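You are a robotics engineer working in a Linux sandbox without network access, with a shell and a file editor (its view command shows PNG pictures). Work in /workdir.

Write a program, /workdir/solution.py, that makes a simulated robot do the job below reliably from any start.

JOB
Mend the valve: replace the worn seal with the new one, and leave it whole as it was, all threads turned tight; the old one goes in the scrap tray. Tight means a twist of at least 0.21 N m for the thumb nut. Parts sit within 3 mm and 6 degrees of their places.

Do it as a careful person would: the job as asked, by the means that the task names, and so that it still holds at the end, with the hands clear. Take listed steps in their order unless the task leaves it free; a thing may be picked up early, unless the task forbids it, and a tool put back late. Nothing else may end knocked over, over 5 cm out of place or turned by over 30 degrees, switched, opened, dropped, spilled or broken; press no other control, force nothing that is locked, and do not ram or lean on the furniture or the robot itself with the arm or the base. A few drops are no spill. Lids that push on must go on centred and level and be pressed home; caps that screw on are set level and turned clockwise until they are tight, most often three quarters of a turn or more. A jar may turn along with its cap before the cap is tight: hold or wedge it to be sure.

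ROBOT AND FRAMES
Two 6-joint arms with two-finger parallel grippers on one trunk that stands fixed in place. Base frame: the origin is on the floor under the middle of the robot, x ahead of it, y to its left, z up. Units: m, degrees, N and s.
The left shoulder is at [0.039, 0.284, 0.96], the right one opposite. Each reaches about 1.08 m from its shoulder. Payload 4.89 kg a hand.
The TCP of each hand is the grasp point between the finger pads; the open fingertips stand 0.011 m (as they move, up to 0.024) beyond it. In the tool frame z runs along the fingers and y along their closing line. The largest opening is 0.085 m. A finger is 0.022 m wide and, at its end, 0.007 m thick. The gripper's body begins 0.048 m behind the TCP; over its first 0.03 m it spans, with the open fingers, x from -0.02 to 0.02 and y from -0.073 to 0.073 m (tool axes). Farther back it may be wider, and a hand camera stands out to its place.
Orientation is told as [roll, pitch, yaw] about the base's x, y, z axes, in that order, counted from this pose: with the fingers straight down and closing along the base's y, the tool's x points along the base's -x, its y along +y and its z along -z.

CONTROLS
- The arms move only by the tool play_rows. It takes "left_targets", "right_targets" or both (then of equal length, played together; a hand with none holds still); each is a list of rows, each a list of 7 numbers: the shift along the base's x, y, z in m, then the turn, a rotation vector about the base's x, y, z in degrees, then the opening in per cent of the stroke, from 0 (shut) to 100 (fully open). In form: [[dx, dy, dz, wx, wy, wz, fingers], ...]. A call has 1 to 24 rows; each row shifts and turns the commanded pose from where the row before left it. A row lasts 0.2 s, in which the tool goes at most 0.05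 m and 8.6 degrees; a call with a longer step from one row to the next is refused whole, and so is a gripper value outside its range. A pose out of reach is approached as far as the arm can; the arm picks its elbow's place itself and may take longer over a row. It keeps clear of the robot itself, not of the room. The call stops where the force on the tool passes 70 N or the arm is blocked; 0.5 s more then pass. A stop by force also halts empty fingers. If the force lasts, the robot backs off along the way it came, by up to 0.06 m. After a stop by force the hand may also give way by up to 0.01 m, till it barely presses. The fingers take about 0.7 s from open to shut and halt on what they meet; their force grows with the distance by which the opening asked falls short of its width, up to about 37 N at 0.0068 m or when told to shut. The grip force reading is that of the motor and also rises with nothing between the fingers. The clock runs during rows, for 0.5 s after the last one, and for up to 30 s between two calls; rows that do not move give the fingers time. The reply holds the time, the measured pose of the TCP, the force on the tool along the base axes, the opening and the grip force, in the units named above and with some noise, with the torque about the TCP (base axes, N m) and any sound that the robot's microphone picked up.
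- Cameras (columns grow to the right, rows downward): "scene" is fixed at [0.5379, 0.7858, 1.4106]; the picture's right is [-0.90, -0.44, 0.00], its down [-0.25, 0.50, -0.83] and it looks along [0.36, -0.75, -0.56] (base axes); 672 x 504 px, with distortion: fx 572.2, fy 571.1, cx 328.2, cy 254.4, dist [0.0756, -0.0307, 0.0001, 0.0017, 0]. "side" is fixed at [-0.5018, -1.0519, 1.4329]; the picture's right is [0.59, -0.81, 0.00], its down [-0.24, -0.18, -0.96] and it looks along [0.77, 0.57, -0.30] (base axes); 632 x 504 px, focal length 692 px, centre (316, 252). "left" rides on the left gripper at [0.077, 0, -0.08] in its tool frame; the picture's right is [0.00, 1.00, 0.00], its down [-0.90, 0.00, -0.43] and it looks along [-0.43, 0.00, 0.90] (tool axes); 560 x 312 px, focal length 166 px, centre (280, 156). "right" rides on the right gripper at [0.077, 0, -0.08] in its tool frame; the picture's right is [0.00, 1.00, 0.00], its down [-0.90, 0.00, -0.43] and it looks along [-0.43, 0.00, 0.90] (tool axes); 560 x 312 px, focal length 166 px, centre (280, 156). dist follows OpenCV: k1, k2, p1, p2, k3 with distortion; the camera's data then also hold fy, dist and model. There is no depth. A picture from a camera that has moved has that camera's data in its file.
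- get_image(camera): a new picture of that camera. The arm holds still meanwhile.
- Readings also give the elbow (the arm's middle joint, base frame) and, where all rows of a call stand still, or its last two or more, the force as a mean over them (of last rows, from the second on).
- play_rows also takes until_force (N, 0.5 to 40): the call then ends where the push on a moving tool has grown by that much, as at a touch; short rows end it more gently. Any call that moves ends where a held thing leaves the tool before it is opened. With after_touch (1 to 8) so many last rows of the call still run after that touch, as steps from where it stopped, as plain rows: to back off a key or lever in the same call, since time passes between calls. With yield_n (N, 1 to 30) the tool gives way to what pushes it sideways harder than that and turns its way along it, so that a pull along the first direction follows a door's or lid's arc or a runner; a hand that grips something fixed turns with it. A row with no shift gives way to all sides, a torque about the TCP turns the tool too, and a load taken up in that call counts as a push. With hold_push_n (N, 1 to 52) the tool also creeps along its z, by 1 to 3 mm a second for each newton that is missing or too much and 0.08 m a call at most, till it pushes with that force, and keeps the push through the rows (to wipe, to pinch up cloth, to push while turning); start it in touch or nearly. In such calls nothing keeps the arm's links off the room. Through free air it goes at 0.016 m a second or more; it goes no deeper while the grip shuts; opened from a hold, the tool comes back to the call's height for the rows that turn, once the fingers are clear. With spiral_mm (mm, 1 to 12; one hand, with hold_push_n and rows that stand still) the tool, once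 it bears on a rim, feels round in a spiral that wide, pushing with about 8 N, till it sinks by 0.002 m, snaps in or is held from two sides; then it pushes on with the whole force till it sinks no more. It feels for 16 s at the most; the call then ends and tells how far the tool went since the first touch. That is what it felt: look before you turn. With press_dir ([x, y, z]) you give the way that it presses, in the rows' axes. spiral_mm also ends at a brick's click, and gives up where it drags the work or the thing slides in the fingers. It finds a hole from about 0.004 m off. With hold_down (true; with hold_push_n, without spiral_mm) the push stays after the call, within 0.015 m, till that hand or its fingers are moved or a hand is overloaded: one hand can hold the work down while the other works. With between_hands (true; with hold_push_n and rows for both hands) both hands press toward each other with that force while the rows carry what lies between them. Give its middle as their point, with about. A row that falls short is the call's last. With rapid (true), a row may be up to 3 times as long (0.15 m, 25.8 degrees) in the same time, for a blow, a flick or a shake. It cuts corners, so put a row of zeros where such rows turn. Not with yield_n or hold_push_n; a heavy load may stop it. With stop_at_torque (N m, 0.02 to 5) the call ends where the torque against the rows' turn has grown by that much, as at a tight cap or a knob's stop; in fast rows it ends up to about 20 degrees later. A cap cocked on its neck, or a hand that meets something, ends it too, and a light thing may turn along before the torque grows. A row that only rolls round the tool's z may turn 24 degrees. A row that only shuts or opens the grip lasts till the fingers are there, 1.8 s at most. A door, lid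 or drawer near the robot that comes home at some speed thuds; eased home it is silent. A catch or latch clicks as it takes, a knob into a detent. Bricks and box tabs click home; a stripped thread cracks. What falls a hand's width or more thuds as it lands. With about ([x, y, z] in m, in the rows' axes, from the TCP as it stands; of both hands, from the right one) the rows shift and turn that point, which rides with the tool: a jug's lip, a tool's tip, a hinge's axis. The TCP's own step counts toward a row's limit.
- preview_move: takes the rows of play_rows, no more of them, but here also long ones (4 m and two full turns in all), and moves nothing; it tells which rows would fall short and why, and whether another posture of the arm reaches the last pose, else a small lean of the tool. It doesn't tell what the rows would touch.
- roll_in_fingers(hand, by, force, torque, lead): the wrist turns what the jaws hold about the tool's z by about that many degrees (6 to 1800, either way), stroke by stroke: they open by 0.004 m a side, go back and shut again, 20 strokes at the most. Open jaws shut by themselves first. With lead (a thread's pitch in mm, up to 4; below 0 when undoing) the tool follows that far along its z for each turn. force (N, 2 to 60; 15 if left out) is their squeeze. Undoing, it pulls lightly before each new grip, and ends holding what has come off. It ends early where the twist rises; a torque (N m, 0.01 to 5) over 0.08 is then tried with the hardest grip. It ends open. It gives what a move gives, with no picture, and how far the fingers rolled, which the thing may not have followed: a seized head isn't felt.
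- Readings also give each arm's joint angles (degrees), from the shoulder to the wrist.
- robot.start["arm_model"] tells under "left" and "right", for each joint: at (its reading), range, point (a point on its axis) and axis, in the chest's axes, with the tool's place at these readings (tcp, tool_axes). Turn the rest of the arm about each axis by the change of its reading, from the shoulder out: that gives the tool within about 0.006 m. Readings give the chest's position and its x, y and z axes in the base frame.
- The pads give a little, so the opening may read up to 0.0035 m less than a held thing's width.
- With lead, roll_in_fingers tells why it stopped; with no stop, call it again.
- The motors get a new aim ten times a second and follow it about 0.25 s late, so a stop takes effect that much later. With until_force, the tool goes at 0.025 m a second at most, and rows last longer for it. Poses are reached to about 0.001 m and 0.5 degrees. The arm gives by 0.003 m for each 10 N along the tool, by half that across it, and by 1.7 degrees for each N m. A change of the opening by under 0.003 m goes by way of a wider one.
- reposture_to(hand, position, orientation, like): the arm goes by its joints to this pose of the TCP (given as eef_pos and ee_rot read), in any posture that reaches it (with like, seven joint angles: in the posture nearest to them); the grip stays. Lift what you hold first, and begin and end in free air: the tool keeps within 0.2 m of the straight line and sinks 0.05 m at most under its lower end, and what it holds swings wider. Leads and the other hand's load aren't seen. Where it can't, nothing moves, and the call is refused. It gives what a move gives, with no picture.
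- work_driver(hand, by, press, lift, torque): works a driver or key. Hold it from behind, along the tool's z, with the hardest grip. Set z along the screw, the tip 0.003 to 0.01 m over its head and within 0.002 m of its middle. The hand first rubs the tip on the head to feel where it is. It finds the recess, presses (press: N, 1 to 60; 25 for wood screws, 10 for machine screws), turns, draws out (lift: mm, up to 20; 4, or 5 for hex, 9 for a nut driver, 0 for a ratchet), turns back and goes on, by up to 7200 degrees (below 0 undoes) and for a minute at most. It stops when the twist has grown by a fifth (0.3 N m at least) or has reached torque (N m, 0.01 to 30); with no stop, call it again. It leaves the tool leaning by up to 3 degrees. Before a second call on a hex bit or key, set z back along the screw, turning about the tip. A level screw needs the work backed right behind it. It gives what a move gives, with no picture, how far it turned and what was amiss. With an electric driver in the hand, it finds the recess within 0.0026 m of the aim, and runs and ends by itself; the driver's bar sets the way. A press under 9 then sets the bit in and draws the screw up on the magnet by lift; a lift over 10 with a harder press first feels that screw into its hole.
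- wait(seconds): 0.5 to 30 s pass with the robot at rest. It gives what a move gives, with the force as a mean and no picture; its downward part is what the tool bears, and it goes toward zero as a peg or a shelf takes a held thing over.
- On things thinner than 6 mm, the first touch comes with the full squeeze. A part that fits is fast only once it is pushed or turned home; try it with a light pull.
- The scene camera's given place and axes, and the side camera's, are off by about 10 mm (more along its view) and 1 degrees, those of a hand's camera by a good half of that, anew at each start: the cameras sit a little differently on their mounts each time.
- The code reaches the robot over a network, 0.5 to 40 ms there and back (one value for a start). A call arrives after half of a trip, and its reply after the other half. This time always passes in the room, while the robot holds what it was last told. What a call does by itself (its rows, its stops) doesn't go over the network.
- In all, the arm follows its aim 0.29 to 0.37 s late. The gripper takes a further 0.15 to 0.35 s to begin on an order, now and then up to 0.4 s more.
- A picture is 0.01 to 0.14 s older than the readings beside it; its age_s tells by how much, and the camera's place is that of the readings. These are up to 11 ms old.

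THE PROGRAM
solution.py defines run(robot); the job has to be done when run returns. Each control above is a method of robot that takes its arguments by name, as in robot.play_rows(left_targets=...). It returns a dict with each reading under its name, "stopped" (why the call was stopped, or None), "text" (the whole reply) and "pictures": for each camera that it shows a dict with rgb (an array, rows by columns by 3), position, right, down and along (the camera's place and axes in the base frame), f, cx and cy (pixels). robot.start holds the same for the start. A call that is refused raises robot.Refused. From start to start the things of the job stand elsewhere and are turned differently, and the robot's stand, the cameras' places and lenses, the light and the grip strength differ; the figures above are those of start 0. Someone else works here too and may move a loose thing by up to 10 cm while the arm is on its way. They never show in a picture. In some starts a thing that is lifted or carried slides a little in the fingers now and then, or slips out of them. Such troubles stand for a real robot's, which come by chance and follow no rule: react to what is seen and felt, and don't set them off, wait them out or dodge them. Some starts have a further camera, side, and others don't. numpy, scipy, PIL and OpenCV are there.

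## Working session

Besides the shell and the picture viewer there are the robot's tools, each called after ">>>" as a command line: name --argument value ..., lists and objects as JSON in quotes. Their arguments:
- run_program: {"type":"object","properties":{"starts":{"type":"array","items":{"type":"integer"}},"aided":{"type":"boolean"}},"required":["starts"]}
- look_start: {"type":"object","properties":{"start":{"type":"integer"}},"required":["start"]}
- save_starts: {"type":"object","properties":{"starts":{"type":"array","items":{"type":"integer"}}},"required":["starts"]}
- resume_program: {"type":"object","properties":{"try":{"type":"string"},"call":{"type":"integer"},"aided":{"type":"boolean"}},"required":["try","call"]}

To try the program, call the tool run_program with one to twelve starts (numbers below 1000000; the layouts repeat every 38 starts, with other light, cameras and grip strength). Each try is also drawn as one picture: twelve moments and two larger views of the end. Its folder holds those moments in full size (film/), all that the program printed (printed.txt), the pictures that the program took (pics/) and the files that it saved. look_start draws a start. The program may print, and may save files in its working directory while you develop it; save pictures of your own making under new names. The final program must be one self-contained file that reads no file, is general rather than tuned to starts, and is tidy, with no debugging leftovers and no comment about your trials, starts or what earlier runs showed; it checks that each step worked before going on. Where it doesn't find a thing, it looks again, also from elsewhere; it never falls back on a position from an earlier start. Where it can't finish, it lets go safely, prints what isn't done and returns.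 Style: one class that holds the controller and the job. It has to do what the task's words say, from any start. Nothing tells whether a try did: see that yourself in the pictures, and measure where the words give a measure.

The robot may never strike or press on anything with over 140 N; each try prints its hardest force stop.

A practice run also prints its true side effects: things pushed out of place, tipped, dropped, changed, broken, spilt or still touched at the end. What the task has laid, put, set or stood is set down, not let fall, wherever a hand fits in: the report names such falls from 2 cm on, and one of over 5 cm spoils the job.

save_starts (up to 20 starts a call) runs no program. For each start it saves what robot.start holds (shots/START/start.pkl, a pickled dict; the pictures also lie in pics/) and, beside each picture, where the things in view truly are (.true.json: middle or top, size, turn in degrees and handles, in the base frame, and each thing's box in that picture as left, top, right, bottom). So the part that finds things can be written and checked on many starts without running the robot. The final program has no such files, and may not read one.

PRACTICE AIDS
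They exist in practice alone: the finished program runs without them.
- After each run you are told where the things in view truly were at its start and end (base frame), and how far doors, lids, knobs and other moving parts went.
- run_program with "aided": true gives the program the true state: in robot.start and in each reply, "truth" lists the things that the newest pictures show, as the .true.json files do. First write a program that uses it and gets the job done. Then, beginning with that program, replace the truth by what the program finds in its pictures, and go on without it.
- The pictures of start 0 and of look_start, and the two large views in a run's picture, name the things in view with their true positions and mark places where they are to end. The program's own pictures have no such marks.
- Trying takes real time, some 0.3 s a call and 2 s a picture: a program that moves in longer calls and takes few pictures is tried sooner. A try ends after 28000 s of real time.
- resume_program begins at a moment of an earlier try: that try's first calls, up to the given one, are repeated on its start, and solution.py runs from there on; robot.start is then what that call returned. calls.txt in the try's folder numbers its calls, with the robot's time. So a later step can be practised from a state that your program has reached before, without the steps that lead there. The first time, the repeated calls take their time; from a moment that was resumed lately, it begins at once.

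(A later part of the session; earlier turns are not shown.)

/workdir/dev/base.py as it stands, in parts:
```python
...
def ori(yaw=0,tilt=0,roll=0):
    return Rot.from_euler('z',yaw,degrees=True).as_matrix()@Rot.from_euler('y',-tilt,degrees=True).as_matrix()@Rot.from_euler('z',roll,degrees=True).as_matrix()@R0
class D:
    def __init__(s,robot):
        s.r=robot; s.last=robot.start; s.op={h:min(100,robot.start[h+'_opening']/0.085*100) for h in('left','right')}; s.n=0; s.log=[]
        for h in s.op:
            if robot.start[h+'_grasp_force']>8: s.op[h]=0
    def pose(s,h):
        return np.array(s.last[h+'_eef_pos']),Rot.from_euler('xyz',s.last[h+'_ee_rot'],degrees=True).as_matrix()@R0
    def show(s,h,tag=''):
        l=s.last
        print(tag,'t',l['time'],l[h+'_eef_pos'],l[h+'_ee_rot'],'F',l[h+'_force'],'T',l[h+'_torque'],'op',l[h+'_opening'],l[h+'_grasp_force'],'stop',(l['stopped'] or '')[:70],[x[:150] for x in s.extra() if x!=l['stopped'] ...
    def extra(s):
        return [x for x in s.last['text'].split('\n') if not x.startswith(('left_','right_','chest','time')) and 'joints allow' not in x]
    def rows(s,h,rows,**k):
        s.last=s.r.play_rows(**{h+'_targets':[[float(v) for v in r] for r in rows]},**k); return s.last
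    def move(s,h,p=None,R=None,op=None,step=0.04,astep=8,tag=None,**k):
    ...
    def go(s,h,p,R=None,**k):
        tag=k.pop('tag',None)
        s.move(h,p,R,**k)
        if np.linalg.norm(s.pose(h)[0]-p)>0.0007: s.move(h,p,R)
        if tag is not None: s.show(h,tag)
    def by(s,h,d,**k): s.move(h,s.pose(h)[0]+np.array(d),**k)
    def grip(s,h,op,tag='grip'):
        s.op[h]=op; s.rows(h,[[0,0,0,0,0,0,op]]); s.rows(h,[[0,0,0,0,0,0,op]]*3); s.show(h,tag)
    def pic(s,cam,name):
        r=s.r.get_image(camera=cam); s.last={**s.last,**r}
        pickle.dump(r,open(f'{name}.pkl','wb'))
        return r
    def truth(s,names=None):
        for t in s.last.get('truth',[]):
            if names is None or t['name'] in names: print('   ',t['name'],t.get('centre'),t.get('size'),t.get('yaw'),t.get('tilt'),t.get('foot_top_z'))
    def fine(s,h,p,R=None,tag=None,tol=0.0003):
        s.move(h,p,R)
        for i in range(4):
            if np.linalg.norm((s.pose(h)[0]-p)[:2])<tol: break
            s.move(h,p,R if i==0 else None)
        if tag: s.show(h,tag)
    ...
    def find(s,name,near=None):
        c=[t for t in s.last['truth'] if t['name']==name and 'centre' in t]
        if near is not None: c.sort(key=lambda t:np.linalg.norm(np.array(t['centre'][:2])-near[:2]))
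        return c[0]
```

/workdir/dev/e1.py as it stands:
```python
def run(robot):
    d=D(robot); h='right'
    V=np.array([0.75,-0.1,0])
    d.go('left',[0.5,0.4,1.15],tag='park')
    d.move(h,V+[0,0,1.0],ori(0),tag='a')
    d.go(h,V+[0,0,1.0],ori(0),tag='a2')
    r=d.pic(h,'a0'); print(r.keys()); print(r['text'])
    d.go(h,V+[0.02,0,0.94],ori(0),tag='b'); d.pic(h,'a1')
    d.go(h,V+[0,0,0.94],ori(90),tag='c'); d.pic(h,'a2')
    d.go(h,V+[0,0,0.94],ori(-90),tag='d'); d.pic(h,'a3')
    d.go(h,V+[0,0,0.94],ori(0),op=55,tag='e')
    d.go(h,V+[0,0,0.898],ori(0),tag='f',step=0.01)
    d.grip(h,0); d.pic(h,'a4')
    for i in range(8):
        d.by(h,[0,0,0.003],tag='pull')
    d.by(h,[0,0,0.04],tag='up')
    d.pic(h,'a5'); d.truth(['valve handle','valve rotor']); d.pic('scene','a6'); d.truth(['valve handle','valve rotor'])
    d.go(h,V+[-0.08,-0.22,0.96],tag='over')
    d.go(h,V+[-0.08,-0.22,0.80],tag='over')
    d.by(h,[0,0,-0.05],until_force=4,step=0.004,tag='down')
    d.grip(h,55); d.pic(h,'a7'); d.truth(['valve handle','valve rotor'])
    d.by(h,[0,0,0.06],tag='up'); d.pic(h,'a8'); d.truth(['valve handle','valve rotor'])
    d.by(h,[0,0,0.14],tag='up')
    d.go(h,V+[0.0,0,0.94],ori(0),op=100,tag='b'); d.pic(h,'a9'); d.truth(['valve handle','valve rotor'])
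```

```bash
cd /workdir; R=$(ls -d runs/* | tail -1); echo $R; grep -v "^left\|^chest" $R/printed.txt | cut -c1-330; tail -1 $R/calls.txt
```

```text
runs/010_start0
spiral t 791.8 [0.7497, -0.0999, 0.8754] [0.0, 0.1, 0.1] F [-0.5, -0.6, 0.1] T [-0.13, 0.06, -0.01] op 0.0398 36.9 stop stopped in row 3 (right hand): it sank and bears again, or is held fro ['the right tool went since the first touch: [-0.0002, 0.0009, -0.0341]']
['the right tool went since the first touch: [-0.0002, 0.0009, -0.0341]', 'stopped in row 3 (right hand): it sank and bears again, or is held from two sides; the commanded pose is now the measured one']
    valve rotor [0.749, -0.1, 0.855] [0.104, 0.104, 0.075] -90.0 0 [0.817, 0.892]
    valve cover [0.75, -0.1, 0.855] [0.187, 0.136, 0.029] -90.0 0 [0.84, 0.869]
up t 792.6 [0.7497, -0.0998, 0.8804] [0.0, 0.0, 0.1] F [-0.4, -0.2, -1.8] T [0.0, -0.04, 0.0] op 0.0398 36.8 stop  []
play cover [(1.0, 0.2), (1.4, 0.1), (0.8, -1.6), (1.8, -0.6)]
down t 816.5 [0.7497, -0.1005, 0.8753] [0.0, 0.0, 0.0] F [-0.5, 0.5, -0.4] T [0.0, -0.04, 0.04] op 0.0398 36.9 stop stopped in row 6 (right hand): the force on the tool changed by as muc []
grip t 818.9 [0.7497, -0.1005, 0.8753] [0.0, 0.0, 0.0] F [-0.1, 0.3, 0.0] T [0.0, 0.01, 0.01] op 0.0592 0.1 stop  []
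    valve rotor [0.75, -0.1, 0.855] [0.104, 0.104, 0.075] -90.0 0 [0.817, 0.892]
    valve cover [0.75, -0.1, 0.854] [0.187, 0.136, 0.029] -90.0 0 [0.84, 0.869]
grip t 832.9 [0.679, -0.2511, 0.7666] [-0.1, 0.1, -0.3] F [0.5, -0.3, 0.2] T [0.01, -0.02, -0.02] op 0.0287 37.2 stop  []
    thumb nut [0.75, -0.268, 0.748] [0.029, 0.029, 0.017] 79.0 0 [0.74, 0.757]
    thumb nut [0.749, -0.18, 0.887] [0.029, 0.029, 0.017] 177.0 1 [0.878, 0.896]
over t 840.0 [0.7504, -0.1801, 0.8935] [-0.1, -0.1, 0.1] F [0.4, -0.8, -0.4] T [0.03, -0.01, 0.01] op 0.0287 37.0 stop  []
down t 841.4 [0.7497, -0.1794, 0.8893] [-0.1, -0.1, 0.1] F [-1.0, -0.3, -0.3] T [0.0, 0.01, 0.0] op 0.0287 36.7 stop stopped in row 5 (right hand): the force on the tool changed by as muc []
    thumb nut [0.75, -0.268, 0.748] [0.029, 0.029, 0.017] 79.0 0 [0.74, 0.757]
    thumb nut [0.749, -0.179, 0.871] [0.029, 0.029, 0.017] 177.0 1 [0.863, 0.88]
play nut [(5.8, 0.2), (5.8, 0.9), (6.6, 1.3), (6.1, 0.3)]
down t 865.2 [0.7507, -0.1804, 0.8811] [-0.1, -0.2, 0.1] F [0.6, -0.7, -0.4] T [0.02, -0.04, 0.0] op 0.0287 36.7 stop stopped in row 6 (right hand): the force on the tool changed by as muc []
roll t 929.6 [0.7499, -0.1804, 0.8776] [-0.6, -0.5, -140.0] F [-0.4, -0.3, -0.3] T [0.01, -0.01, -0.01] op 0.0425 0.0 stop  ['fingers rolled: 1040.0', 'strokes: 7']
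    thumb nut [0.75, -0.268, 0.748] [0.029, 0.029, 0.017] 79.0 0 [0.74, 0.757]
    thumb nut [0.75, -0.18, 0.86] [0.029, 0.029, 0.017] -146.0 0 [0.852, 0.869]
roll t 992.4 [0.7501, -0.1803, 0.8744] [-0.6, -0.1, -140.4] F [-0.3, 1.1, 0.2] T [-0.01, -0.01, -0.01] op 0.0432 0.1 stop  ['fingers rolled: 900.0', 'strokes: 6']
    thumb nut [0.75, -0.268, 0.748] [0.029, 0.029, 0.017] 79.0 0 [0.74, 0.757]
    thumb nut [0.75, -0.18, 0.858] [0.029, 0.029, 0.017] 29.0 0 [0.849, 0.866]
roll t 1028.1 [0.7498, -0.1805, 0.8735] [0.4, 0.2, 6.6] F [0.0, 0.1, 0.3] T [-0.01, -0.02, -0.03] op 0.043 0.1 stop the twist at the wrist rose to the torque asked for ['fingers rolled: 261.0', 'strokes: 4', 'stopped: the twist at the wrist rose to the torque asked for']
    thumb nut [0.75, -0.268, 0.748] [0.029, 0.029, 0.017] 79.0 0 [0.74, 0.757]
    thumb nut [0.75, -0.18, 0.857] [0.029, 0.029, 0.017] 118.0 0 [0.849, 0.866]
roll t 1040.1 [0.7501, -0.1805, 0.8736] [0.2, 0.2, 4.5] F [0.0, -1.1, -0.8] T [0.01, 0.0, 0.02] op 0.0408 0.0 stop the twist at the wrist rose to the torque asked for ['fingers rolled: 0.0', 'strokes: 2', 'stopped: the twist at the wrist rose to the torque asked for']
    thumb nut [0.75, -0.268, 0.748] [0.029, 0.029, 0.017] 79.0 0 [0.74, 0.757]
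    thumb nut [0.75, -0.18, 0.857] [0.029, 0.029, 0.017] 116.0 0 [0.849, 0.866]
roll t 1052.6 [0.7503, -0.1805, 0.8736] [0.2, 0.2, 2.4] F [0.2, 0.0, 0.1] T [0.02, 0.01, -0.03] op 0.0408 0.2 stop the twist at the wrist rose to the torque asked for ['fingers rolled: 0.0', 'strokes: 2', 'stopped: the twist at the wrist rose to the torque asked for']
    thumb nut [0.75, -0.268, 0.748] [0.029, 0.029, 0.017] 79.0 0 [0.74, 0.757]
    thumb nut [0.75, -0.18, 0.857] [0.029, 0.029, 0.017] 113.0 0 [0.849, 0.866]
409 1052.7 s get_image
```

```bash
cd /workdir; sed -i "s/s.last={\*\*s.last,\*\*r}/s.last={**s.last,'truth':r.get('truth',[])}/" dev/base.py
cat > dev/e7.py <<'E'
def run(robot):
    d=D(robot); h='right'
    V=np.array([0.75,-0.1,0])
    d.op[h]=50
    d.grip(h,0)
    for i in range(16):
        d.rows(h,[[0,0,0,0,0,-1.0,0]]+[[0,0,0,0,0,0,0]]*5); print(d.last[h+'_ee_rot'],d.last[h+'_torque'],d.last[h+'_opening'],d.extra())
        if i%4==3: d.pic(h,'tmp'); print(d.find('thumb nut',V+[0,-0.08,0])['yaw'])
    d.rows(h,[[0,0,0,0,0,1.0,0]]); d.grip(h,55); d.by(h,[0,0,0.06])
    P,N=np.array([0.75,-0.268,0]),V+[0,0.08,0]
    d.go(h,P+[0,0,0.93],ori(0)); d.go(h,P+[0,0,0.80]); d.fine(h,P+[0,0,0.7665],ori(0)); d.grip(h,0); d.by(h,[0,0,0.16])
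    d.go(h,N+[0,0,0.925],ori(0)); d.go(h,N+[0,0,0.90],ori(140))
    d.fine(h,N+[0.002,0.001,0.892],ori(140),tag='over')
    d.rows(h,[[0,0,0,0,0,0,0]]*3,hold_push_n=5,spiral_mm=3); d.show(h,'spiral'); d.pic(h,'g0'); d.truth(['thumb nut'])
    for k in range(9):
        d.rows(h,[[0,0,-20/360000,0,0,-20,0]]*14,stop_at_torque=0.12); d.show(h,'turn')
        if d.last['stopped']: break
        d.rows(h,[[0,0,0,0,0,0,50]]); d.op[h]=50
        d.rows(h,[[0,0,0,0,0,20,50]]*14); z=d.pose(h)[0][2]
        d.fine(h,N+[0,0,z],ori(140))
        d.rows(h,[[0,0,0,0,0,0,0]]); d.show(h,'shut'); d.pic(h,'tmp'); t=d.find('thumb nut',N); print(t['centre'],t['yaw'],t['tilt'])
    for i in range(20):
        d.rows(h,[[0,0,0,0,0,-2.0,0]]+[[0,0,0,0,0,0,0]]*5); print(d.last[h+'_ee_rot'],d.last[h+'_torque'],d.last[h+'_opening'],d.extra())
        if abs(d.last[h+'_torque'][2])>0.35: break
    d.rows(h,[[0,0,0,0,0,1.0,0]]); d.grip(h,55); d.by(h,[0,0,0.08]); d.move(h,None,ori(0))
    # handle
    P=np.array([0.67,-0.32,0])
    d.go(h,P+[0,0,0.95]); d.go(h,P+[0.03,0,0.83]); d.pic(h,'g1'); d.truth(['valve handle'])
    d.go(h,P+[0,0,0.80],ori(0,6)); d.fine(h,P+[-0.0025,0,0.7665],ori(0,6)); d.grip(h,0); d.pic(h,'g2'); d.truth(['valve handle'])
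    d.by(h,[0,0,0.17]); d.go(h,V+[0,0,0.935],ori(0)); d.pic(h,'g3'); d.truth(['valve handle'])
    d.fine(h,V+[0,0,0.923],ori(0),tag='over')
    d.by(h,[0,0,-0.03],until_force=3,step=0.002,tag='down'); d.pic(h,'g4'); d.truth(['valve handle'])
    d.rows(h,[[0,0,0,0,0,0,0]]*3,hold_push_n=5,spiral_mm=3); d.show(h,'spiral'); d.pic(h,'g5'); d.truth(['valve handle','valve rotor'])
    d.grip(h,55); d.by(h,[0,0,0.06]); d.pic(h,'g6'); d.truth()
E
cat dev/base.py dev/e7.py > solution.py
```

```text
(no output)
```

>>> resume_program --try "010_start0" --call 404 --aided true

```text
start 0: the program ran to its end; ended at 1247 s after 142 calls; force stops 0; side effects: none; picture: runs/011_start0/film.png
truly, at the start (base frame, m): new seal middle [0.906, 0.36, 0.75], turned 47.0 degrees; valve cover middle [0.75, -0.1, 0.854], turned -90.0 degrees; valve handle middle [0.722, -0.1, 0.886], turned -90.0 degrees; thumb nut middle [0.75, -0.02, 0.857], turned -90.0 degrees; thumb nut middle [0.75, -0.18, 0.857], turned -90.0 degrees; scrap tray top [1.04, -0.43, 0.744], turned -90.0 degrees
truly, at the end (base frame, m): valve rotor middle [0.749, -0.1, 0.855], turned -89.0 degrees; valve cover middle [0.75, -0.099, 0.855], turned -90.0 degrees; valve handle middle [0.722, -0.1, 0.886], turned -89.0 degrees; thumb nut middle [0.75, -0.02, 0.859], turned 7.0 degrees; thumb nut middle [0.75, -0.18, 0.857], turned 110.0 degrees; worn seal middle [1.032, -0.431, 0.754], turned -93.0 degrees; scrap tray top [1.04, -0.43, 0.744], turned -90.0 degrees; leaflet middle [1.156, -0.106, 0.873], turned -96.0 degrees
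01, 0.0, 0.01] 0.0268 []
[-0.3, -0.4, -88.2] [0.03, -0.03, 0.02] 0.0268 []
[-0.2, -0.3, -90.6] [-0.24, -0.16, 0.05] 0.0268 []
[-0.1, -0.3, -92.5] [-0.01, -0.06, 0.0] 0.0268 []
[-0.1, -0.3, -94.5] [-0.24, -0.19, -0.02] 0.0268 []
[0.0, -0.2, -96.5] [-0.25, -0.16, 0.0] 0.0268 []
[0.0, -0.3, -98.4] [0.03, -0.27, 0.04] 0.0268 []
[0.0, -0.3, -100.4] [-0.24, -0.14, 0.03] 0.0268 []
[0.0, -0.2, -102.7] [-0.25, -0.18, 0.02] 0.0268 []
[0.0, -0.2, -104.5] [-0.23, -0.15, 0.04] 0.0268 []
[0.0, -0.2, -106.7] [-0.22, -0.2, 0.0] 0.0268 []
grip t 1195.9 [0.75, -0.0208, 0.8732] [-0.4, 0.0, -105.4] F [0.9, -0.4, -0.1] T [-0.02, 0.01, 0.0] op 0.0468 0.0 stop  []
    valve handle [0.64, -0.32, 0.751] [0.028, 0.115, 0.026] -90.0 8 [0.73, 0.772]
grip t 1214.1 [0.6672, -0.32, 0.7672] [0.0, -5.9, -0.3] F [-0.7, 0.5, 0.9] T [0.0, 0.0, -0.02] op 0.028 37.0 stop  []
    valve handle [0.64, -0.32, 0.751] [0.028, 0.115, 0.026] -90.0 8 [0.73, 0.772]
    valve handle [0.721, -0.101, 0.922] [0.028, 0.115, 0.026] -90.0 2 [0.907, 0.938]
over t 1222.6 [0.749, -0.0997, 0.9233] [0.0, 0.1, -0.1] F [-0.6, -0.5, 0.0] T [0.02, -0.03, -0.01] op 0.028 36.9 stop  []
down t 1226.2 [0.7504, -0.0996, 0.8994] [0.0, 0.1, -0.1] F [0.2, -0.6, 0.6] T [0.01, 0.0, -0.01] op 0.028 36.7 stop stopped in row 15 (right hand): the force on the tool changed by as mu []
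    valve handle [0.722, -0.1, 0.886] [0.028, 0.115, 0.026] -90.0 2 [0.871, 0.902]
spiral t 1243.4 [0.7506, -0.1, 0.8992] [0.2, 1.0, 0.9] F [-1.2, 2.7, 3.4] T [0.03, 0.06, -0.01] op 0.028 36.5 stop  ['the right tool went since the first touch: [0.0002, -0.0003, -0.0001]']
    valve rotor [0.749, -0.1, 0.855] [0.104, 0.104, 0.075] -89.0 0 [0.817, 0.892]
    valve handle [0.722, -0.1, 0.887] [0.028, 0.115, 0.026] -89.0 1 [0.872, 0.901]
grip t 1246.3 [0.7506, -0.0999, 0.8993] [0.1, 1.0, 0.9] F [0.1, 0.5, -0.6] T [-0.03, 0.02, -0.02] op 0.0469 0.1 stop  []
    valve rotor [0.749, -0.1, 0.855] [0.104, 0.104, 0.075] -89.0 0 [0.817, 0.892]
    valve cover [0.75, -0.099, 0.855] [0.187, 0.136, 0.029] -90.0 0 [0.84, 0.869]
    valve handle [0.722, -0.1, 0.886] [0.028, 0.115, 0.026] -89.0 2 [0.871, 0.902]
    thumb nut [0.75, -0.02, 0.859] [0.029, 0.029, 0.017] 7.0 0 [0.85, 0.867]
    thumb nut [0.75, -0.18, 0.857] [0.029, 0.029, 0.017] 110.0 0 [0.849, 0.866]
    worn seal [1.032, -0.431, 0.754] [0.106, 0.106, 0.02] -93.0 0 [0.744, 0.764]
    scrap tray None [0.14, 0.14] -90.0 None None
    leaflet [1.156, -0.106, 0.873] [0.42, 0.193, 0.265] -96.0 0 [0.74, 1.005]
```

```bash
cd /workdir; R=$(ls -d runs/* | tail -1); echo $R; grep -v "^left\|^chest" $R/printed.txt | cut -c1-230 | head -75; tail -8 runs/010_start0/calls.txt
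```

```text
runs/011_start0
grip t 1031.1 [0.7498, -0.1802, 0.8737] [0.3, 0.2, 6.5] F [1.3, 0.8, 0.0] T [0.26, 0.19, -0.06] op 0.0266 37.1 stop  []
[0.3, 0.2, 6.0] [0.31, -0.08, -0.03] 0.0266 []
[0.3, 0.2, 5.1] [-0.41, 0.04, 0.26] 0.0266 []
[0.3, 0.1, 4.2] [-0.08, -0.05, 0.22] 0.0266 []
[0.2, 0.1, 3.1] [0.33, 0.04, 0.15] 0.0266 []
117.0
[0.2, 0.1, 2.0] [0.11, -0.19, 0.36] 0.0266 []
[0.1, 0.1, 1.3] [0.19, 0.15, 0.24] 0.027 []
[0.1, 0.2, 0.3] [0.31, -0.21, 0.31] 0.027 []
[0.0, 0.1, -0.7] [0.19, -0.18, 0.38] 0.027 []
114.0
[0.4, 0.3, -1.7] [-0.46, 0.17, 0.37] 0.027 []
[0.3, 0.2, -2.6] [-0.26, 0.18, 0.33] 0.027 []
[0.3, 0.2, -3.6] [-0.15, -0.05, 0.5] 0.027 []
[0.2, 0.2, -4.5] [-0.19, 0.15, 0.33] 0.027 []
112.0
[0.2, 0.2, -5.5] [0.1, -0.16, 0.42] 0.027 []
[0.2, 0.2, -6.6] [0.25, -0.07, 0.3] 0.0277 []
[0.2, 0.2, -7.6] [-0.22, 0.16, 0.31] 0.0277 []
[0.2, 0.2, -8.5] [-0.22, 0.05, 0.34] 0.0277 []
110.0
grip t 1063.7 [0.7499, -0.1803, 0.8738] [0.1, 0.2, -8.4] F [-0.4, 0.7, -0.5] T [-0.01, -0.02, 0.01] op 0.0463 0.0 stop  []
grip t 1074.5 [0.7498, -0.2683, 0.7664] [-0.3, 0.2, 0.4] F [0.3, -0.5, -0.7] T [-0.04, -0.02, 0.01] op 0.0284 36.6 stop  []
over t 1085.7 [0.752, -0.0188, 0.892] [0.1, 0.0, 140.0] F [-0.2, 1.4, -0.1] T [0.02, -0.02, 0.01] op 0.0284 36.5 stop  []
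spiral t 1090.7 [0.7504, -0.0206, 0.8811] [0.1, 0.0, 140.1] F [0.5, -0.4, 0.4] T [-0.02, -0.03, 0.03] op 0.0279 37.0 stop stopped in row 3 (right hand): it sank and bears again, or is held fro ['the right tool went since the first
    thumb nut [0.75, -0.02, 0.863] [0.029, 0.029, 0.017] -144.0 0 [0.855, 0.872]
    thumb nut [0.75, -0.18, 0.857] [0.029, 0.029, 0.017] 110.0 0 [0.849, 0.866]
turn t 1094.1 [0.7504, -0.0201, 0.88] [-0.1, 0.1, -140.1] F [-0.5, 0.2, 3.1] T [-0.04, 0.0, 0.04] op 0.0279 37.1 stop  []
shut t 1101.6 [0.7498, -0.0203, 0.8801] [-0.2, 0.3, 139.9] F [0.1, -0.3, 2.4] T [-0.04, 0.01, -0.01] op 0.0271 36.7 stop  []
[0.75, -0.02, 0.863] -64.0 0
turn t 1105.0 [0.7501, -0.0201, 0.8797] [-0.1, 0.1, -140.5] F [0.6, -0.3, 3.0] T [-0.01, -0.01, 0.02] op 0.0271 36.8 stop  []
shut t 1114.7 [0.7499, -0.0203, 0.8777] [-0.2, 0.1, 140.2] F [-0.5, -0.6, 2.0] T [0.0, 0.02, -0.03] op 0.0283 36.8 stop  []
[0.75, -0.02, 0.862] 16.0 0
turn t 1118.1 [0.75, -0.0204, 0.877] [-0.2, 0.1, -139.9] F [0.5, 0.1, 3.3] T [-0.04, -0.02, 0.02] op 0.0283 36.7 stop  []
shut t 1128.0 [0.7496, -0.0199, 0.8761] [0.3, 0.0, 140.0] F [-1.0, -0.7, 0.3] T [0.02, -0.03, 0.02] op 0.0286 36.7 stop  []
[0.75, -0.02, 0.861] 95.0 0
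turn t 1131.5 [0.7495, -0.0208, 0.8753] [0.3, -0.4, -140.3] F [-5.7, -5.1, 1.2] T [0.01, -0.01, -0.01] op 0.0286 36.8 stop  []
shut t 1142.8 [0.7502, -0.0205, 0.8751] [0.0, 0.0, 139.9] F [-0.2, 0.2, 0.2] T [-0.01, -0.01, 0.02] op 0.0282 36.2 stop  []
[0.75, -0.02, 0.86] 175.0 0
turn t 1146.2 [0.7502, -0.0203, 0.8744] [0.1, 0.0, -140.1] F [-0.1, -1.3, 4.0] T [0.03, 0.08, 0.05] op 0.0282 36.7 stop  []
shut t 1153.3 [0.7498, -0.02, 0.8737] [-0.2, 0.0, 140.1] F [-1.6, -1.7, 0.4] T [0.0, -0.03, 0.06] op 0.0268 36.9 stop  []
[0.75, -0.02, 0.859] -106.0 0
turn t 1156.2 [0.7503, -0.0206, 0.8732] [-0.4, -0.2, -66.7] F [-1.5, 0.8, 0.5] T [0.0, 0.0, -0.03] op 0.0268 36.8 stop stopped in row 12 (right hand): the torque grew by the amount asked; t []
[-0.4, -0.3, -68.5] [-0.01, -0.02, 0.07] 0.0268 []
[-0.3, -0.3, -70.4] [0.0, 0.0, 0.02] 0.0268 []
[-0.3, -0.3, -72.4] [-0.02, 0.0, 0.02] 0.0268 []
[-0.3, -0.4, -74.6] [-0.01, 0.0, 0.0] 0.0268 []
[-0.3, -0.4, -76.3] [0.0, 0.0, 0.02] 0.0268 []
[-0.3, -0.4, -78.4] [0.0, 0.0, 0.01] 0.0268 []
[-0.3, -0.4, -80.6] [0.0, -0.01, 0.01] 0.0268 []
[-0.3, -0.4, -82.5] [0.01, -0.01, 0.01] 0.0268 []
[-0.3, -0.4, -84.3] [0.02, -0.02, 0.02] 0.0268 []
[-0.3, -0.4, -86.3] [0.01, 0.0, 0.01] 0.0268 []
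[-0.3, -0.4, -88.2] [0.03, -0.03, 0.02] 0.0268 []
[-0.2, -0.3, -90.6] [-0.24, -0.16, 0.05] 0.0268 []
[-0.1, -0.3, -92.5] [-0.01, -0.06, 0.0] 0.0268 []
[-0.1, -0.3, -94.5] [-0.24, -0.19, -0.02] 0.0268 []
[0.0, -0.2, -96.5] [-0.25, -0.16, 0.0] 0.0268 []
[0.0, -0.3, -98.4] [0.03, -0.27, 0.04] 0.0268 []
[0.0, -0.3, -100.4] [-0.24, -0.14, 0.03] 0.0268 []
[0.0, -0.2, -102.7] [-0.25, -0.18, 0.02] 0.0268 []
[0.0, -0.2, -104.5] [-0.23, -0.15, 0.04] 0.0268 []
[0.0, -0.2, -106.7] [-0.22, -0.2, 0.0] 0.0268 []
grip t 1195.9 [0.75, -0.0208, 0.8732] [-0.4, 0.0, -105.4] F [0.9, -0.4, -0.1] T [-0.02, 0.01, 0.0] op 0.0468 0.0 stop  []
    valve handle [0.64, -0.32, 0.751] [0.028, 0.115, 0.026] -90.0 8 [0.73, 0.772]
grip t 1214.1 [0.6672, -0.32, 0.7672] [0.0, -5.9, -0.3] F [-0.7, 0.5, 0.9] T [0.0, 0.0, -0.02] op 0.028 37.0 stop  []
    valve handle [0.64, -0.32, 0.751] [0.028, 0.115, 0.026] -90.0 8 [0.73, 0.772]
    valve handle [0.721, -0.101, 0.922] [0.028, 0.115, 0.026] -90.0 2 [0.907, 0.938]
over t 1222.6 [0.749, -0.0997, 0.9233] [0.0, 0.1, -0.1] F [-0.6, -0.5, 0.0] T [0.02, -0.03, -0.01] op 0.028 36.9 stop  []
down t 1226.2 [0.7504, -0.0996, 0.8994] [0.0, 0.1, -0.1] F [0.2, -0.6, 0.6] T [0.01, 0.0, -0.01] op 0.028 36.7 stop stopped in row 15 (right hand): the force on the tool changed by as mu []
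    valve handle [0.722, -0.1, 0.886] [0.028, 0.115, 0.026] -90.0 2 [0.871, 0.902]
spiral t 1243.4 [0.7506, -0.1, 0.8992] [0.2, 1.0, 0.9] F [-1.2, 2.7, 3.4] T [0.03, 0.06, -0.01] op 0.028 36.5 stop  ['the right tool went since the first touch: [0.0002, -0.0003, -0.0001]']
    valve rotor [0.749, -0.1, 0.855] [0.104, 0.104, 0.075] -89.0 0 [0.817, 0.892]
    valve handle [0.722, -0.1, 0.887] [0.028, 0.115, 0.026] -89.0 1 [0.872, 0.901]
grip t 1246.3 [0.7506, -0.0999, 0.8993] [0.1, 1.0, 0.9] F [0.1, 0.5, -0.6] T [-0.03, 0.02, -0.02] op 0.0469 0.1 stop  []
402 992.4 s roll_in_fingers
403 992.5 s get_image
404 1028.1 s roll_in_fingers
405 1028.2 s get_image
406 1040.1 s roll_in_fingers
407 1040.1 s get_image
408 1052.6 s roll_in_fingers
409 1052.7 s get_image
```

```bash
cd /workdir; grep -n "119[3-7]\." runs/011_start0/calls.txt; cat > dev/e8.py <<'E'
def run(robot):
    d=D(robot); h='right'
    V=np.array([0.75,-0.1,0]); N=V+[0,0.08,0]
    d.op[h]=55
    d.rows(h,[[0,0,0,0,0,20,55]]*12); d.fine(h,N+[0,0,0.8735],ori(135))
    d.last=robot.roll_in_fingers(hand=h,by=900,force=15,lead=1.0,torque=0.08); d.show(h,'roll')
    d.op[h]=55
    d.rows(h,[[0,0,0,0,0,0,55]])
    y=d.last[h+'_ee_rot'][2]; n=int((120-y)//20)
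    if n>0: d.rows(h,[[0,0,0,0,0,(120-y)/n,55]]*n)
    d.fine(h,N+[0,0,0.8735],ori(120))
    d.pic(h,'tmp'); print(d.find('thumb nut',N))
    g=29
    d.rows(h,[[0,0,0,0,0,0,g]]); d.rows(h,[[0,0,0,0,0,0,g]]*4); print(d.last['text'])
    for i in range(60):
        d.rows(h,[[0,0,0,0,0,-3.0,g]]+[[0,0,0,0,0,0,g]]*2); T=[d.last[h+'_torque']]; ex=d.extra()
        for k in range(3): d.rows(h,[[0,0,0,0,0,0,g]]); T.append(d.last[h+'_torque'])
        T=np.array(T)
        y=''
        if i%3==2: d.pic(h,'tmp'); y=d.find('thumb nut',N)['yaw']
        print(d.last[h+'_ee_rot'][2],T[:,2],'xy',np.abs(T[:,:2]).max(),d.last[h+'_opening'],d.last[h+'_grasp_force'],y,ex)
        if i==13: g=0
        if any('crack' in e for e in ex): break
E
cat dev/base.py dev/e8.py > solution.py
```

```text
510:510 1193.4 s play_rows
511:511 1194.6 s play_rows
512:512 1195.9 s play_rows
513:513 1196.9 s play_rows
```

>>> resume_program --try "011_start0" --call 512 --aided true

```text
start 0: the program ran to its end; ended at 1461 s after 273 calls; force stops 0; side effects: valve nut1 is still touched; picture: runs/012_start0/film.png
truly, at the start (base frame, m): new seal middle [0.906, 0.36, 0.75], turned 47.0 degrees; valve cover middle [0.75, -0.1, 0.854], turned -90.0 degrees; valve handle middle [0.722, -0.1, 0.886], turned -90.0 degrees; thumb nut middle [0.75, -0.02, 0.857], turned -90.0 degrees; thumb nut middle [0.75, -0.18, 0.857], turned -90.0 degrees; scrap tray top [1.04, -0.43, 0.744], turned -90.0 degrees
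truly, at the end (base frame, m): valve rotor middle [0.75, -0.1, 0.855], turned -90.0 degrees; valve cover middle [0.75, -0.099, 0.854], turned -90.0 degrees; valve handle middle [0.64, -0.32, 0.751], turned -90.0 degrees; thumb nut middle [0.75, -0.02, 0.857], turned -179.0 degrees; thumb nut middle [0.75, -0.18, 0.857], turned 110.0 degrees; worn seal middle [1.032, -0.431, 0.754], turned -93.0 degrees; scrap tray top [1.04, -0.43, 0.744], turned -90.0 degrees; leaflet middle [1.156, -0.106, 0.873], turned -96.0 degrees
.0  []
75.0 [0.06 0.11 0.04 0.06] xy 0.18 0.0287 35.7 -114.0 []
71.9 [0.09 0.01 0.07 0.09] xy 0.15 0.0287 35.2  []
69.0 [ 0.13  0.15  0.02 -0.03] xy 0.18 0.0287 34.9  []
65.9 [0.05 0.04 0.07 0.1 ] xy 0.23 0.0287 35.1 -124.0 []
62.9 [0.09 0.12 0.04 0.06] xy 0.22 0.0287 35.3  []
60.0 [0.1  0.1  0.1  0.05] xy 0.18 0.0287 34.9  []
57.0 [0.03 0.06 0.04 0.13] xy 0.19 0.0287 35.2 -133.0 []
53.9 [0.15 0.13 0.03 0.1 ] xy 0.2 0.0287 34.4  []
51.0 [0.13 0.07 0.1  0.1 ] xy 0.2 0.0287 35.0  []
48.1 [0.08 0.13 0.17 0.12] xy 0.25 0.0287 34.5 -143.0 []
45.1 [0.08 0.05 0.13 0.15] xy 0.22 0.0287 34.9  []
42.3 [0.15 0.11 0.11 0.11] xy 0.23 0.0287 34.9  []
39.2 [0.28 0.21 0.14 0.18] xy 0.21 0.0287 34.8 -152.0 []
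36.3 [0.2  0.19 0.03 0.21] xy 0.3 0.0287 34.4  []
33.1 [0.18 0.26 0.12 0.15] xy 0.27 0.0287 34.8  []
30.3 [0.26 0.11 0.15 0.18] xy 0.3 0.0287 34.9 -161.0 []
27.1 [0.37 0.22 0.1  0.12] xy 0.28 0.0287 34.9  []
24.2 [0.33 0.29 0.16 0.19] xy 0.2 0.0287 35.5  []
21.2 [0.23 0.28 0.26 0.21] xy 0.21 0.0288 35.8 -165.0 []
18.2 [0.35 0.13 0.13 0.04] xy 0.32 0.0288 36.4  []
15.2 [0.32 0.18 0.09 0.09] xy 0.32 0.0288 36.4  []
11.8 [0.11 0.12 0.08 0.06] xy 0.24 0.0288 36.7 -165.0 []
8.9 [ 0.1   0.04 -0.04 -0.1 ] xy 0.17 0.0288 36.0  []
5.8 [0.05 0.06 0.02 0.01] xy 0.23 0.0284 35.8  []
2.8 [ 0.03 -0.08 -0.01 -0.04] xy 0.27 0.0284 34.6 -165.0 []
-0.2 [-0.1   0.05 -0.19 -0.12] xy 0.27 0.0281 33.2  []
-3.4 [-0.16 -0.24 -0.21 -0.16] xy 0.26 0.0273 31.7  []
-6.2 [ 0.11  0.04 -0.14 -0.05] xy 0.38 0.0267 30.3 -164.0 []
-8.8 [0.34 0.21 0.13 0.15] xy 0.3 0.0267 29.8  []
-11.8 [0.33 0.29 0.21 0.17] xy 0.27 0.0267 29.8  []
-14.6 [0.43 0.33 0.21 0.19] xy 0.3 0.0267 30.7 -170.0 []
-17.7 [0.37 0.3  0.22 0.22] xy 0.32 0.0271 30.7  []
-20.6 [0.4  0.36 0.33 0.29] xy 0.35 0.0271 31.2  []
-23.7 [0.38 0.33 0.24 0.28] xy 0.26 0.0271 31.4 -177.0 []
-26.7 [0.46 0.32 0.24 0.25] xy 0.24 0.0274 32.6  []
-29.7 [0.36 0.27 0.26 0.22] xy 0.26 0.0282 33.6  []
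-32.7 [0.39 0.23 0.24 0.19] xy 0.23 0.0285 34.5 -179.0 []
-35.7 [0.35 0.29 0.18 0.13] xy 0.23 0.0285 35.5  []
-38.8 [0.38 0.15 0.18 0.15] xy 0.24 0.0285 36.2  []
-41.9 [0.26 0.21 0.15 0.06] xy 0.25 0.0285 36.5 -180.0 []
-45.0 [0.16 0.11 0.06 0.07] xy 0.31 0.0285 36.1  []
-48.0 [ 0.17  0.11 -0.02  0.  ] xy 0.22 0.0285 36.4  []
-51.3 [ 0.14 -0.08 -0.08 -0.05] xy 0.26 0.0285 35.6 -180.0 []
-54.0 [ 0.05 -0.01 -0.1  -0.15] xy 0.23 0.0285 35.6  []
-57.2 [ 0.   -0.08 -0.15 -0.11] xy 0.22 0.0281 34.0  []
-60.2 [-0.1  -0.17 -0.1  -0.08] xy 0.17 0.0276 32.9 -179.0 []
```

```bash
cd /workdir; R=$(ls -d runs/* | tail -1); echo $R; grep -v "^left\|^chest" $R/printed.txt | cut -c1-230 | head -45
```

```text
runs/012_start0
roll t 1232.3 [0.75, -0.0205, 0.8728] [-0.4, -0.5, -69.9] F [0.5, 0.5, -0.8] T [0.0, 0.0, 0.01] op 0.0429 0.1 stop the twist at the wrist rose to the torque asked for ['fingers rolled: 397.0', 'strokes: 4', 'stopped: the twist at 
{'name': 'thumb nut', 'centre': [0.75, -0.02, 0.858], 'size': [0.029, 0.029, 0.017], 'yaw': -69.0, 'tilt': 0, 'foot_top_z': [0.849, 0.866]}
time: 1240.0
right_eef_pos: [0.7499, -0.0201, 0.8735]
right_ee_rot: [-0.1, -0.1, 119.9]
right_force: [-1.8, 0.2, -0.6]
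right_mean force: [-0.44, -0.32, -0.12]
right_torque: [-0.02, 0.02, 0.0]
right_opening: 0.0287
right_grasp_force: 14.0
right_joint angles: [20.4, 47.9, 0.0, 61.4, 109.4, 89.9, -99.5]
right_elbow: [0.354, -0.3049, 1.2435]
right joints allow a turn about the tool's z of: [270.0, -70.0]
117.0 [0.05 0.04 0.04 0.05] xy 0.04 0.0287 14.3  []
113.8 [0.08 0.02 0.06 0.08] xy 0.03 0.0287 14.6  []
111.1 [0.1  0.07 0.   0.06] xy 0.07 0.0287 14.3 -78.0 []
108.1 [0.09 0.06 0.02 0.02] xy 0.02 0.0287 14.9  []
105.0 [0.11 0.06 0.05 0.07] xy 0.03 0.0287 14.5  []
102.0 [0.06 0.05 0.09 0.05] xy 0.05 0.0287 14.2 -87.0 []
99.1 [0.06 0.06 0.09 0.02] xy 0.05 0.0287 14.3  []
96.1 [0.04 0.08 0.06 0.06] xy 0.04 0.0287 14.3  []
93.0 [0.06 0.06 0.04 0.05] xy 0.06 0.0287 14.1 -96.0 []
89.9 [0.06 0.01 0.03 0.05] xy 0.05 0.0287 13.9  []
87.2 [0.14 0.05 0.08 0.05] xy 0.04 0.0287 14.0  []
83.9 [0.07 0.06 0.07 0.04] xy 0.03 0.0287 14.6 -105.0 []
81.0 [0.13 0.06 0.05 0.03] xy 0.05 0.0287 14.4  []
78.1 [0.06 0.04 0.09 0.01] xy 0.06 0.0287 14.0  []
75.0 [0.06 0.11 0.04 0.06] xy 0.18 0.0287 35.7 -114.0 []
71.9 [0.09 0.01 0.07 0.09] xy 0.15 0.0287 35.2  []
69.0 [ 0.13  0.15  0.02 -0.03] xy 0.18 0.0287 34.9  []
65.9 [0.05 0.04 0.07 0.1 ] xy 0.23 0.0287 35.1 -124.0 []
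62.9 [0.09 0.12 0.04 0.06] xy 0.22 0.0287 35.3  []
60.0 [0.1  0.1  0.1  0.05] xy 0.18 0.0287 34.9  []
57.0 [0.03 0.06 0.04 0.13] xy 0.19 0.0287 35.2 -133.0 []
53.9 [0.15 0.13 0.03 0.1 ] xy 0.2 0.0287 34.4  []
51.0 [0.13 0.07 0.1  0.1 ] xy 0.2 0.0287 35.0  []
48.1 [0.08 0.13 0.17 0.12] xy 0.25 0.0287 34.5 -143.0 []
45.1 [0.08 0.05 0.13 0.15] xy 0.22 0.0287 34.9  []
42.3 [0.15 0.11 0.11 0.11] xy 0.23 0.0287 34.9  []
39.2 [0.28 0.21 0.14 0.18] xy 0.21 0.0287 34.8 -152.0 []
36.3 [0.2  0.19 0.03 0.21] xy 0.3 0.0287 34.4  []
33.1 [0.18 0.26 0.12 0.15] xy 0.27 0.0287 34.8  []
30.3 [0.26 0.11 0.15 0.18] xy 0.3 0.0287 34.9 -161.0 []
27.1 [0.37 0.22 0.1  0.12] xy 0.28 0.0287 34.9  []
24.2 [0.33 0.29 0.16 0.19] xy 0.2 0.0287 35.5  []
```

```bash
cd /workdir
cat > dev/ortho.py <<'E'
import numpy as np,cv2,pickle
from scipy.spatial.transform import Rotation as Rot
from scipy.ndimage import map_coordinates
from scipy.optimize import least_squares
def load(f):
    return list(pickle.load(open(f,'rb'))['pictures'].values())[0]
def cam(p,c):
    R=np.column_stack([p['right'],p['down'],p['along']]); u,s,vt=np.linalg.svd(R); R=u@vt
    return p['position']+R@c[:3],R@Rot.from_rotvec(c[3:6]).as_matrix(),p['f']*(1+(c[6] if len(c)>6 else 0))
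def proj(k,P):
    q=(P-k[0])@k[1]; return q[...,:2]/q[...,2:]*k[2]+[279.5,155.5]
def circ(c,r,z,n=60):
    a=np.arange(n)*2*np.pi/n
    return np.column_stack([c[0]+r*np.cos(a),c[1]+r*np.sin(a),np.full(n,z)]),np.column_stack([np.cos(a),np.sin(a),0*a])
def edges(ch,uv,nv,rng):
    t=np.arange(-rng,rng+.01,.25)
    S=uv[:,None]+t[None,:,None]*nv[:,None]
    g=map_coordinates(ch,[S[...,1]-.5*nv[:,None,1],S[...,0]-.5*nv[:,None,0]],order=3,mode='nearest')-map_coordinates(ch,[S[...,1]+.5*nv[:,None,1],S[...,0]+.5*nv[:,None,0]],order=3,mode='nearest')
    i=g.argmax(1); return t[i],g.max(1)
def orth(p,c,ctr,z,half,res):
    g=np.arange(-half,half,res); Y,X=np.meshgrid(ctr[1]+g,ctr[0]+g)
    uv=proj(cam(p,c),np.stack([X,Y,0*X+z],-1)).astype('float32')
    return cv2.remap(p['rgb'],uv[...,0],uv[...,1],cv2.INTER_CUBIC)
E
cat > dev/cal0.py <<'E'
import sys; sys.path.insert(0,'dev')
from ortho import *
ps=[load(f'runs/004_start0/a{i}.pkl') for i in (0,1,2,3,4,9)]
def chans(p):
    a=p['rgb'].astype(float)+12; L=np.log(a)
    return dict(blue=L[...,2]-L[...,0],yel=(L[...,0]+L[...,1])/2-L[...,2])
ch=[chans(p) for p in ps]
def model(x):
    V=np.array([.75,-.1])
    return [('blue',)+circ(V,x[7],x[8],120),('yel',)+circ(V+[0,.08],x[9],.866,30),('yel',)+circ(V-[0,.08],x[9],.866,30)]
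x=np.array([0,0,0,0,0,0,0,.068,.849,.0143])
for rng in (10,6,3,2,1.5,1.5):
    obs=[]
    for j,p in enumerate(ps):
        k=cam(p,x[:7])
        for m,(c,P,N) in enumerate(model(x)):
            T=np.cross(N,[0,0,1]); uv=proj(k,P); t=proj(k,P+T*1e-4)-uv; nv=t[:,::-1]*[1,-1]; nv/=np.linalg.norm(nv,axis=1)[:,None]
            nv*=np.sign(((proj(k,P+N*1e-4)-uv)*nv).sum(1))[:,None]
            d,g=edges(ch[j][c],uv,nv,rng); ok=(g>.1)&(((k[0]-P)*N).sum(1)<0)
            obs.append((j,m,ok,uv+d[:,None]*nv,nv))
    def res(x):
        M=model(x); return np.concatenate([((proj(cam(ps[j],x[:7]),M[m][1])-q)*nv).sum(1)[ok] for j,m,ok,q,nv in obs]+[[x[6]*1e4]])
    s=least_squares(res,x,loss='cauchy',f_scale=.3,x_scale=1e-3); x=s.x
    print(np.round(x[:3]*1e3,2),np.round(np.degrees(x[3:6]),2),np.round(x[6:],5),np.median(np.abs(s.fun)),len(s.fun))
np.save('dev/cal0.npy',x[:6])
c=x[:6]
def grid(im,half,res):
    im=((im/255.)**.7*255).astype('uint8').copy()
    for v in np.arange(-.1,.101,.01):
        i=int(round((v+half)/res)); 
        if 0<=i<im.shape[0]: im[i,::4]=(0,255,0) if abs(v)>1e-6 else (255,0,0); im[::4,i]=(0,255,0) if abs(v)>1e-6 else (255,0,0)
    return im
R7='runs/007_start0/'
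ims=[grid(orth(load(R7+'c13.pkl'),c,[.75,-.101],.817,.06,.0002),.06,.0002),
grid(orth(load('runs/009_start0/e0.pkl'),c,[.849,-.299],.760,.06,.0002),.06,.0002),
grid(orth(load('runs/011_start0/g1.pkl'),c,[.64,-.32],.766,.06,.0002),.06,.0002),
grid(orth(load('runs/010_start0/f3.pkl'),c,[.678,-.251],.757,.03,.0001),.03,.0001),
grid(orth(load('runs/009_start0/e4.pkl'),c,[.7,-.452-.04],.749,.06,.0002),.06,.0002),
grid(orth(load('runs/004_start0/a3.pkl'),c,[.725,-.1],.899,.06,.0002),.06,.0002)]
cv2.imwrite('v1.png',np.vstack([np.hstack(ims[:3]),np.hstack(ims[3:])])[:,:,::-1])
E
python3 dev/cal0.py
```

```text
[ 3.17  5.6  14.24] [ 0.41  0.76 -0.92] [0.      0.06807 0.84905 0.0109 ] 0.7425970907669313 649
[ 5.19  6.42 15.79] [0.37 0.24 0.08] [0.      0.06787 0.85003 0.01349] 0.5123443439021689 849
[ 5.34  6.19 15.69] [0.21 0.17 0.09] [-0.       0.06767  0.85062  0.01379] 0.4945954723478071 867
[ 5.35  6.3  15.69] [0.27 0.18 0.08] [-0.       0.06775  0.85046  0.01375] 0.46262720624703446 864
[ 5.39  6.34 15.79] [0.28 0.16 0.08] [-0.       0.0677   0.85058  0.01373] 0.4774223863951681 860
[ 5.5   6.44 15.71] [0.31 0.13 0.09] [-0.       0.06772  0.85064  0.01378] 0.4769830160758163 860
```

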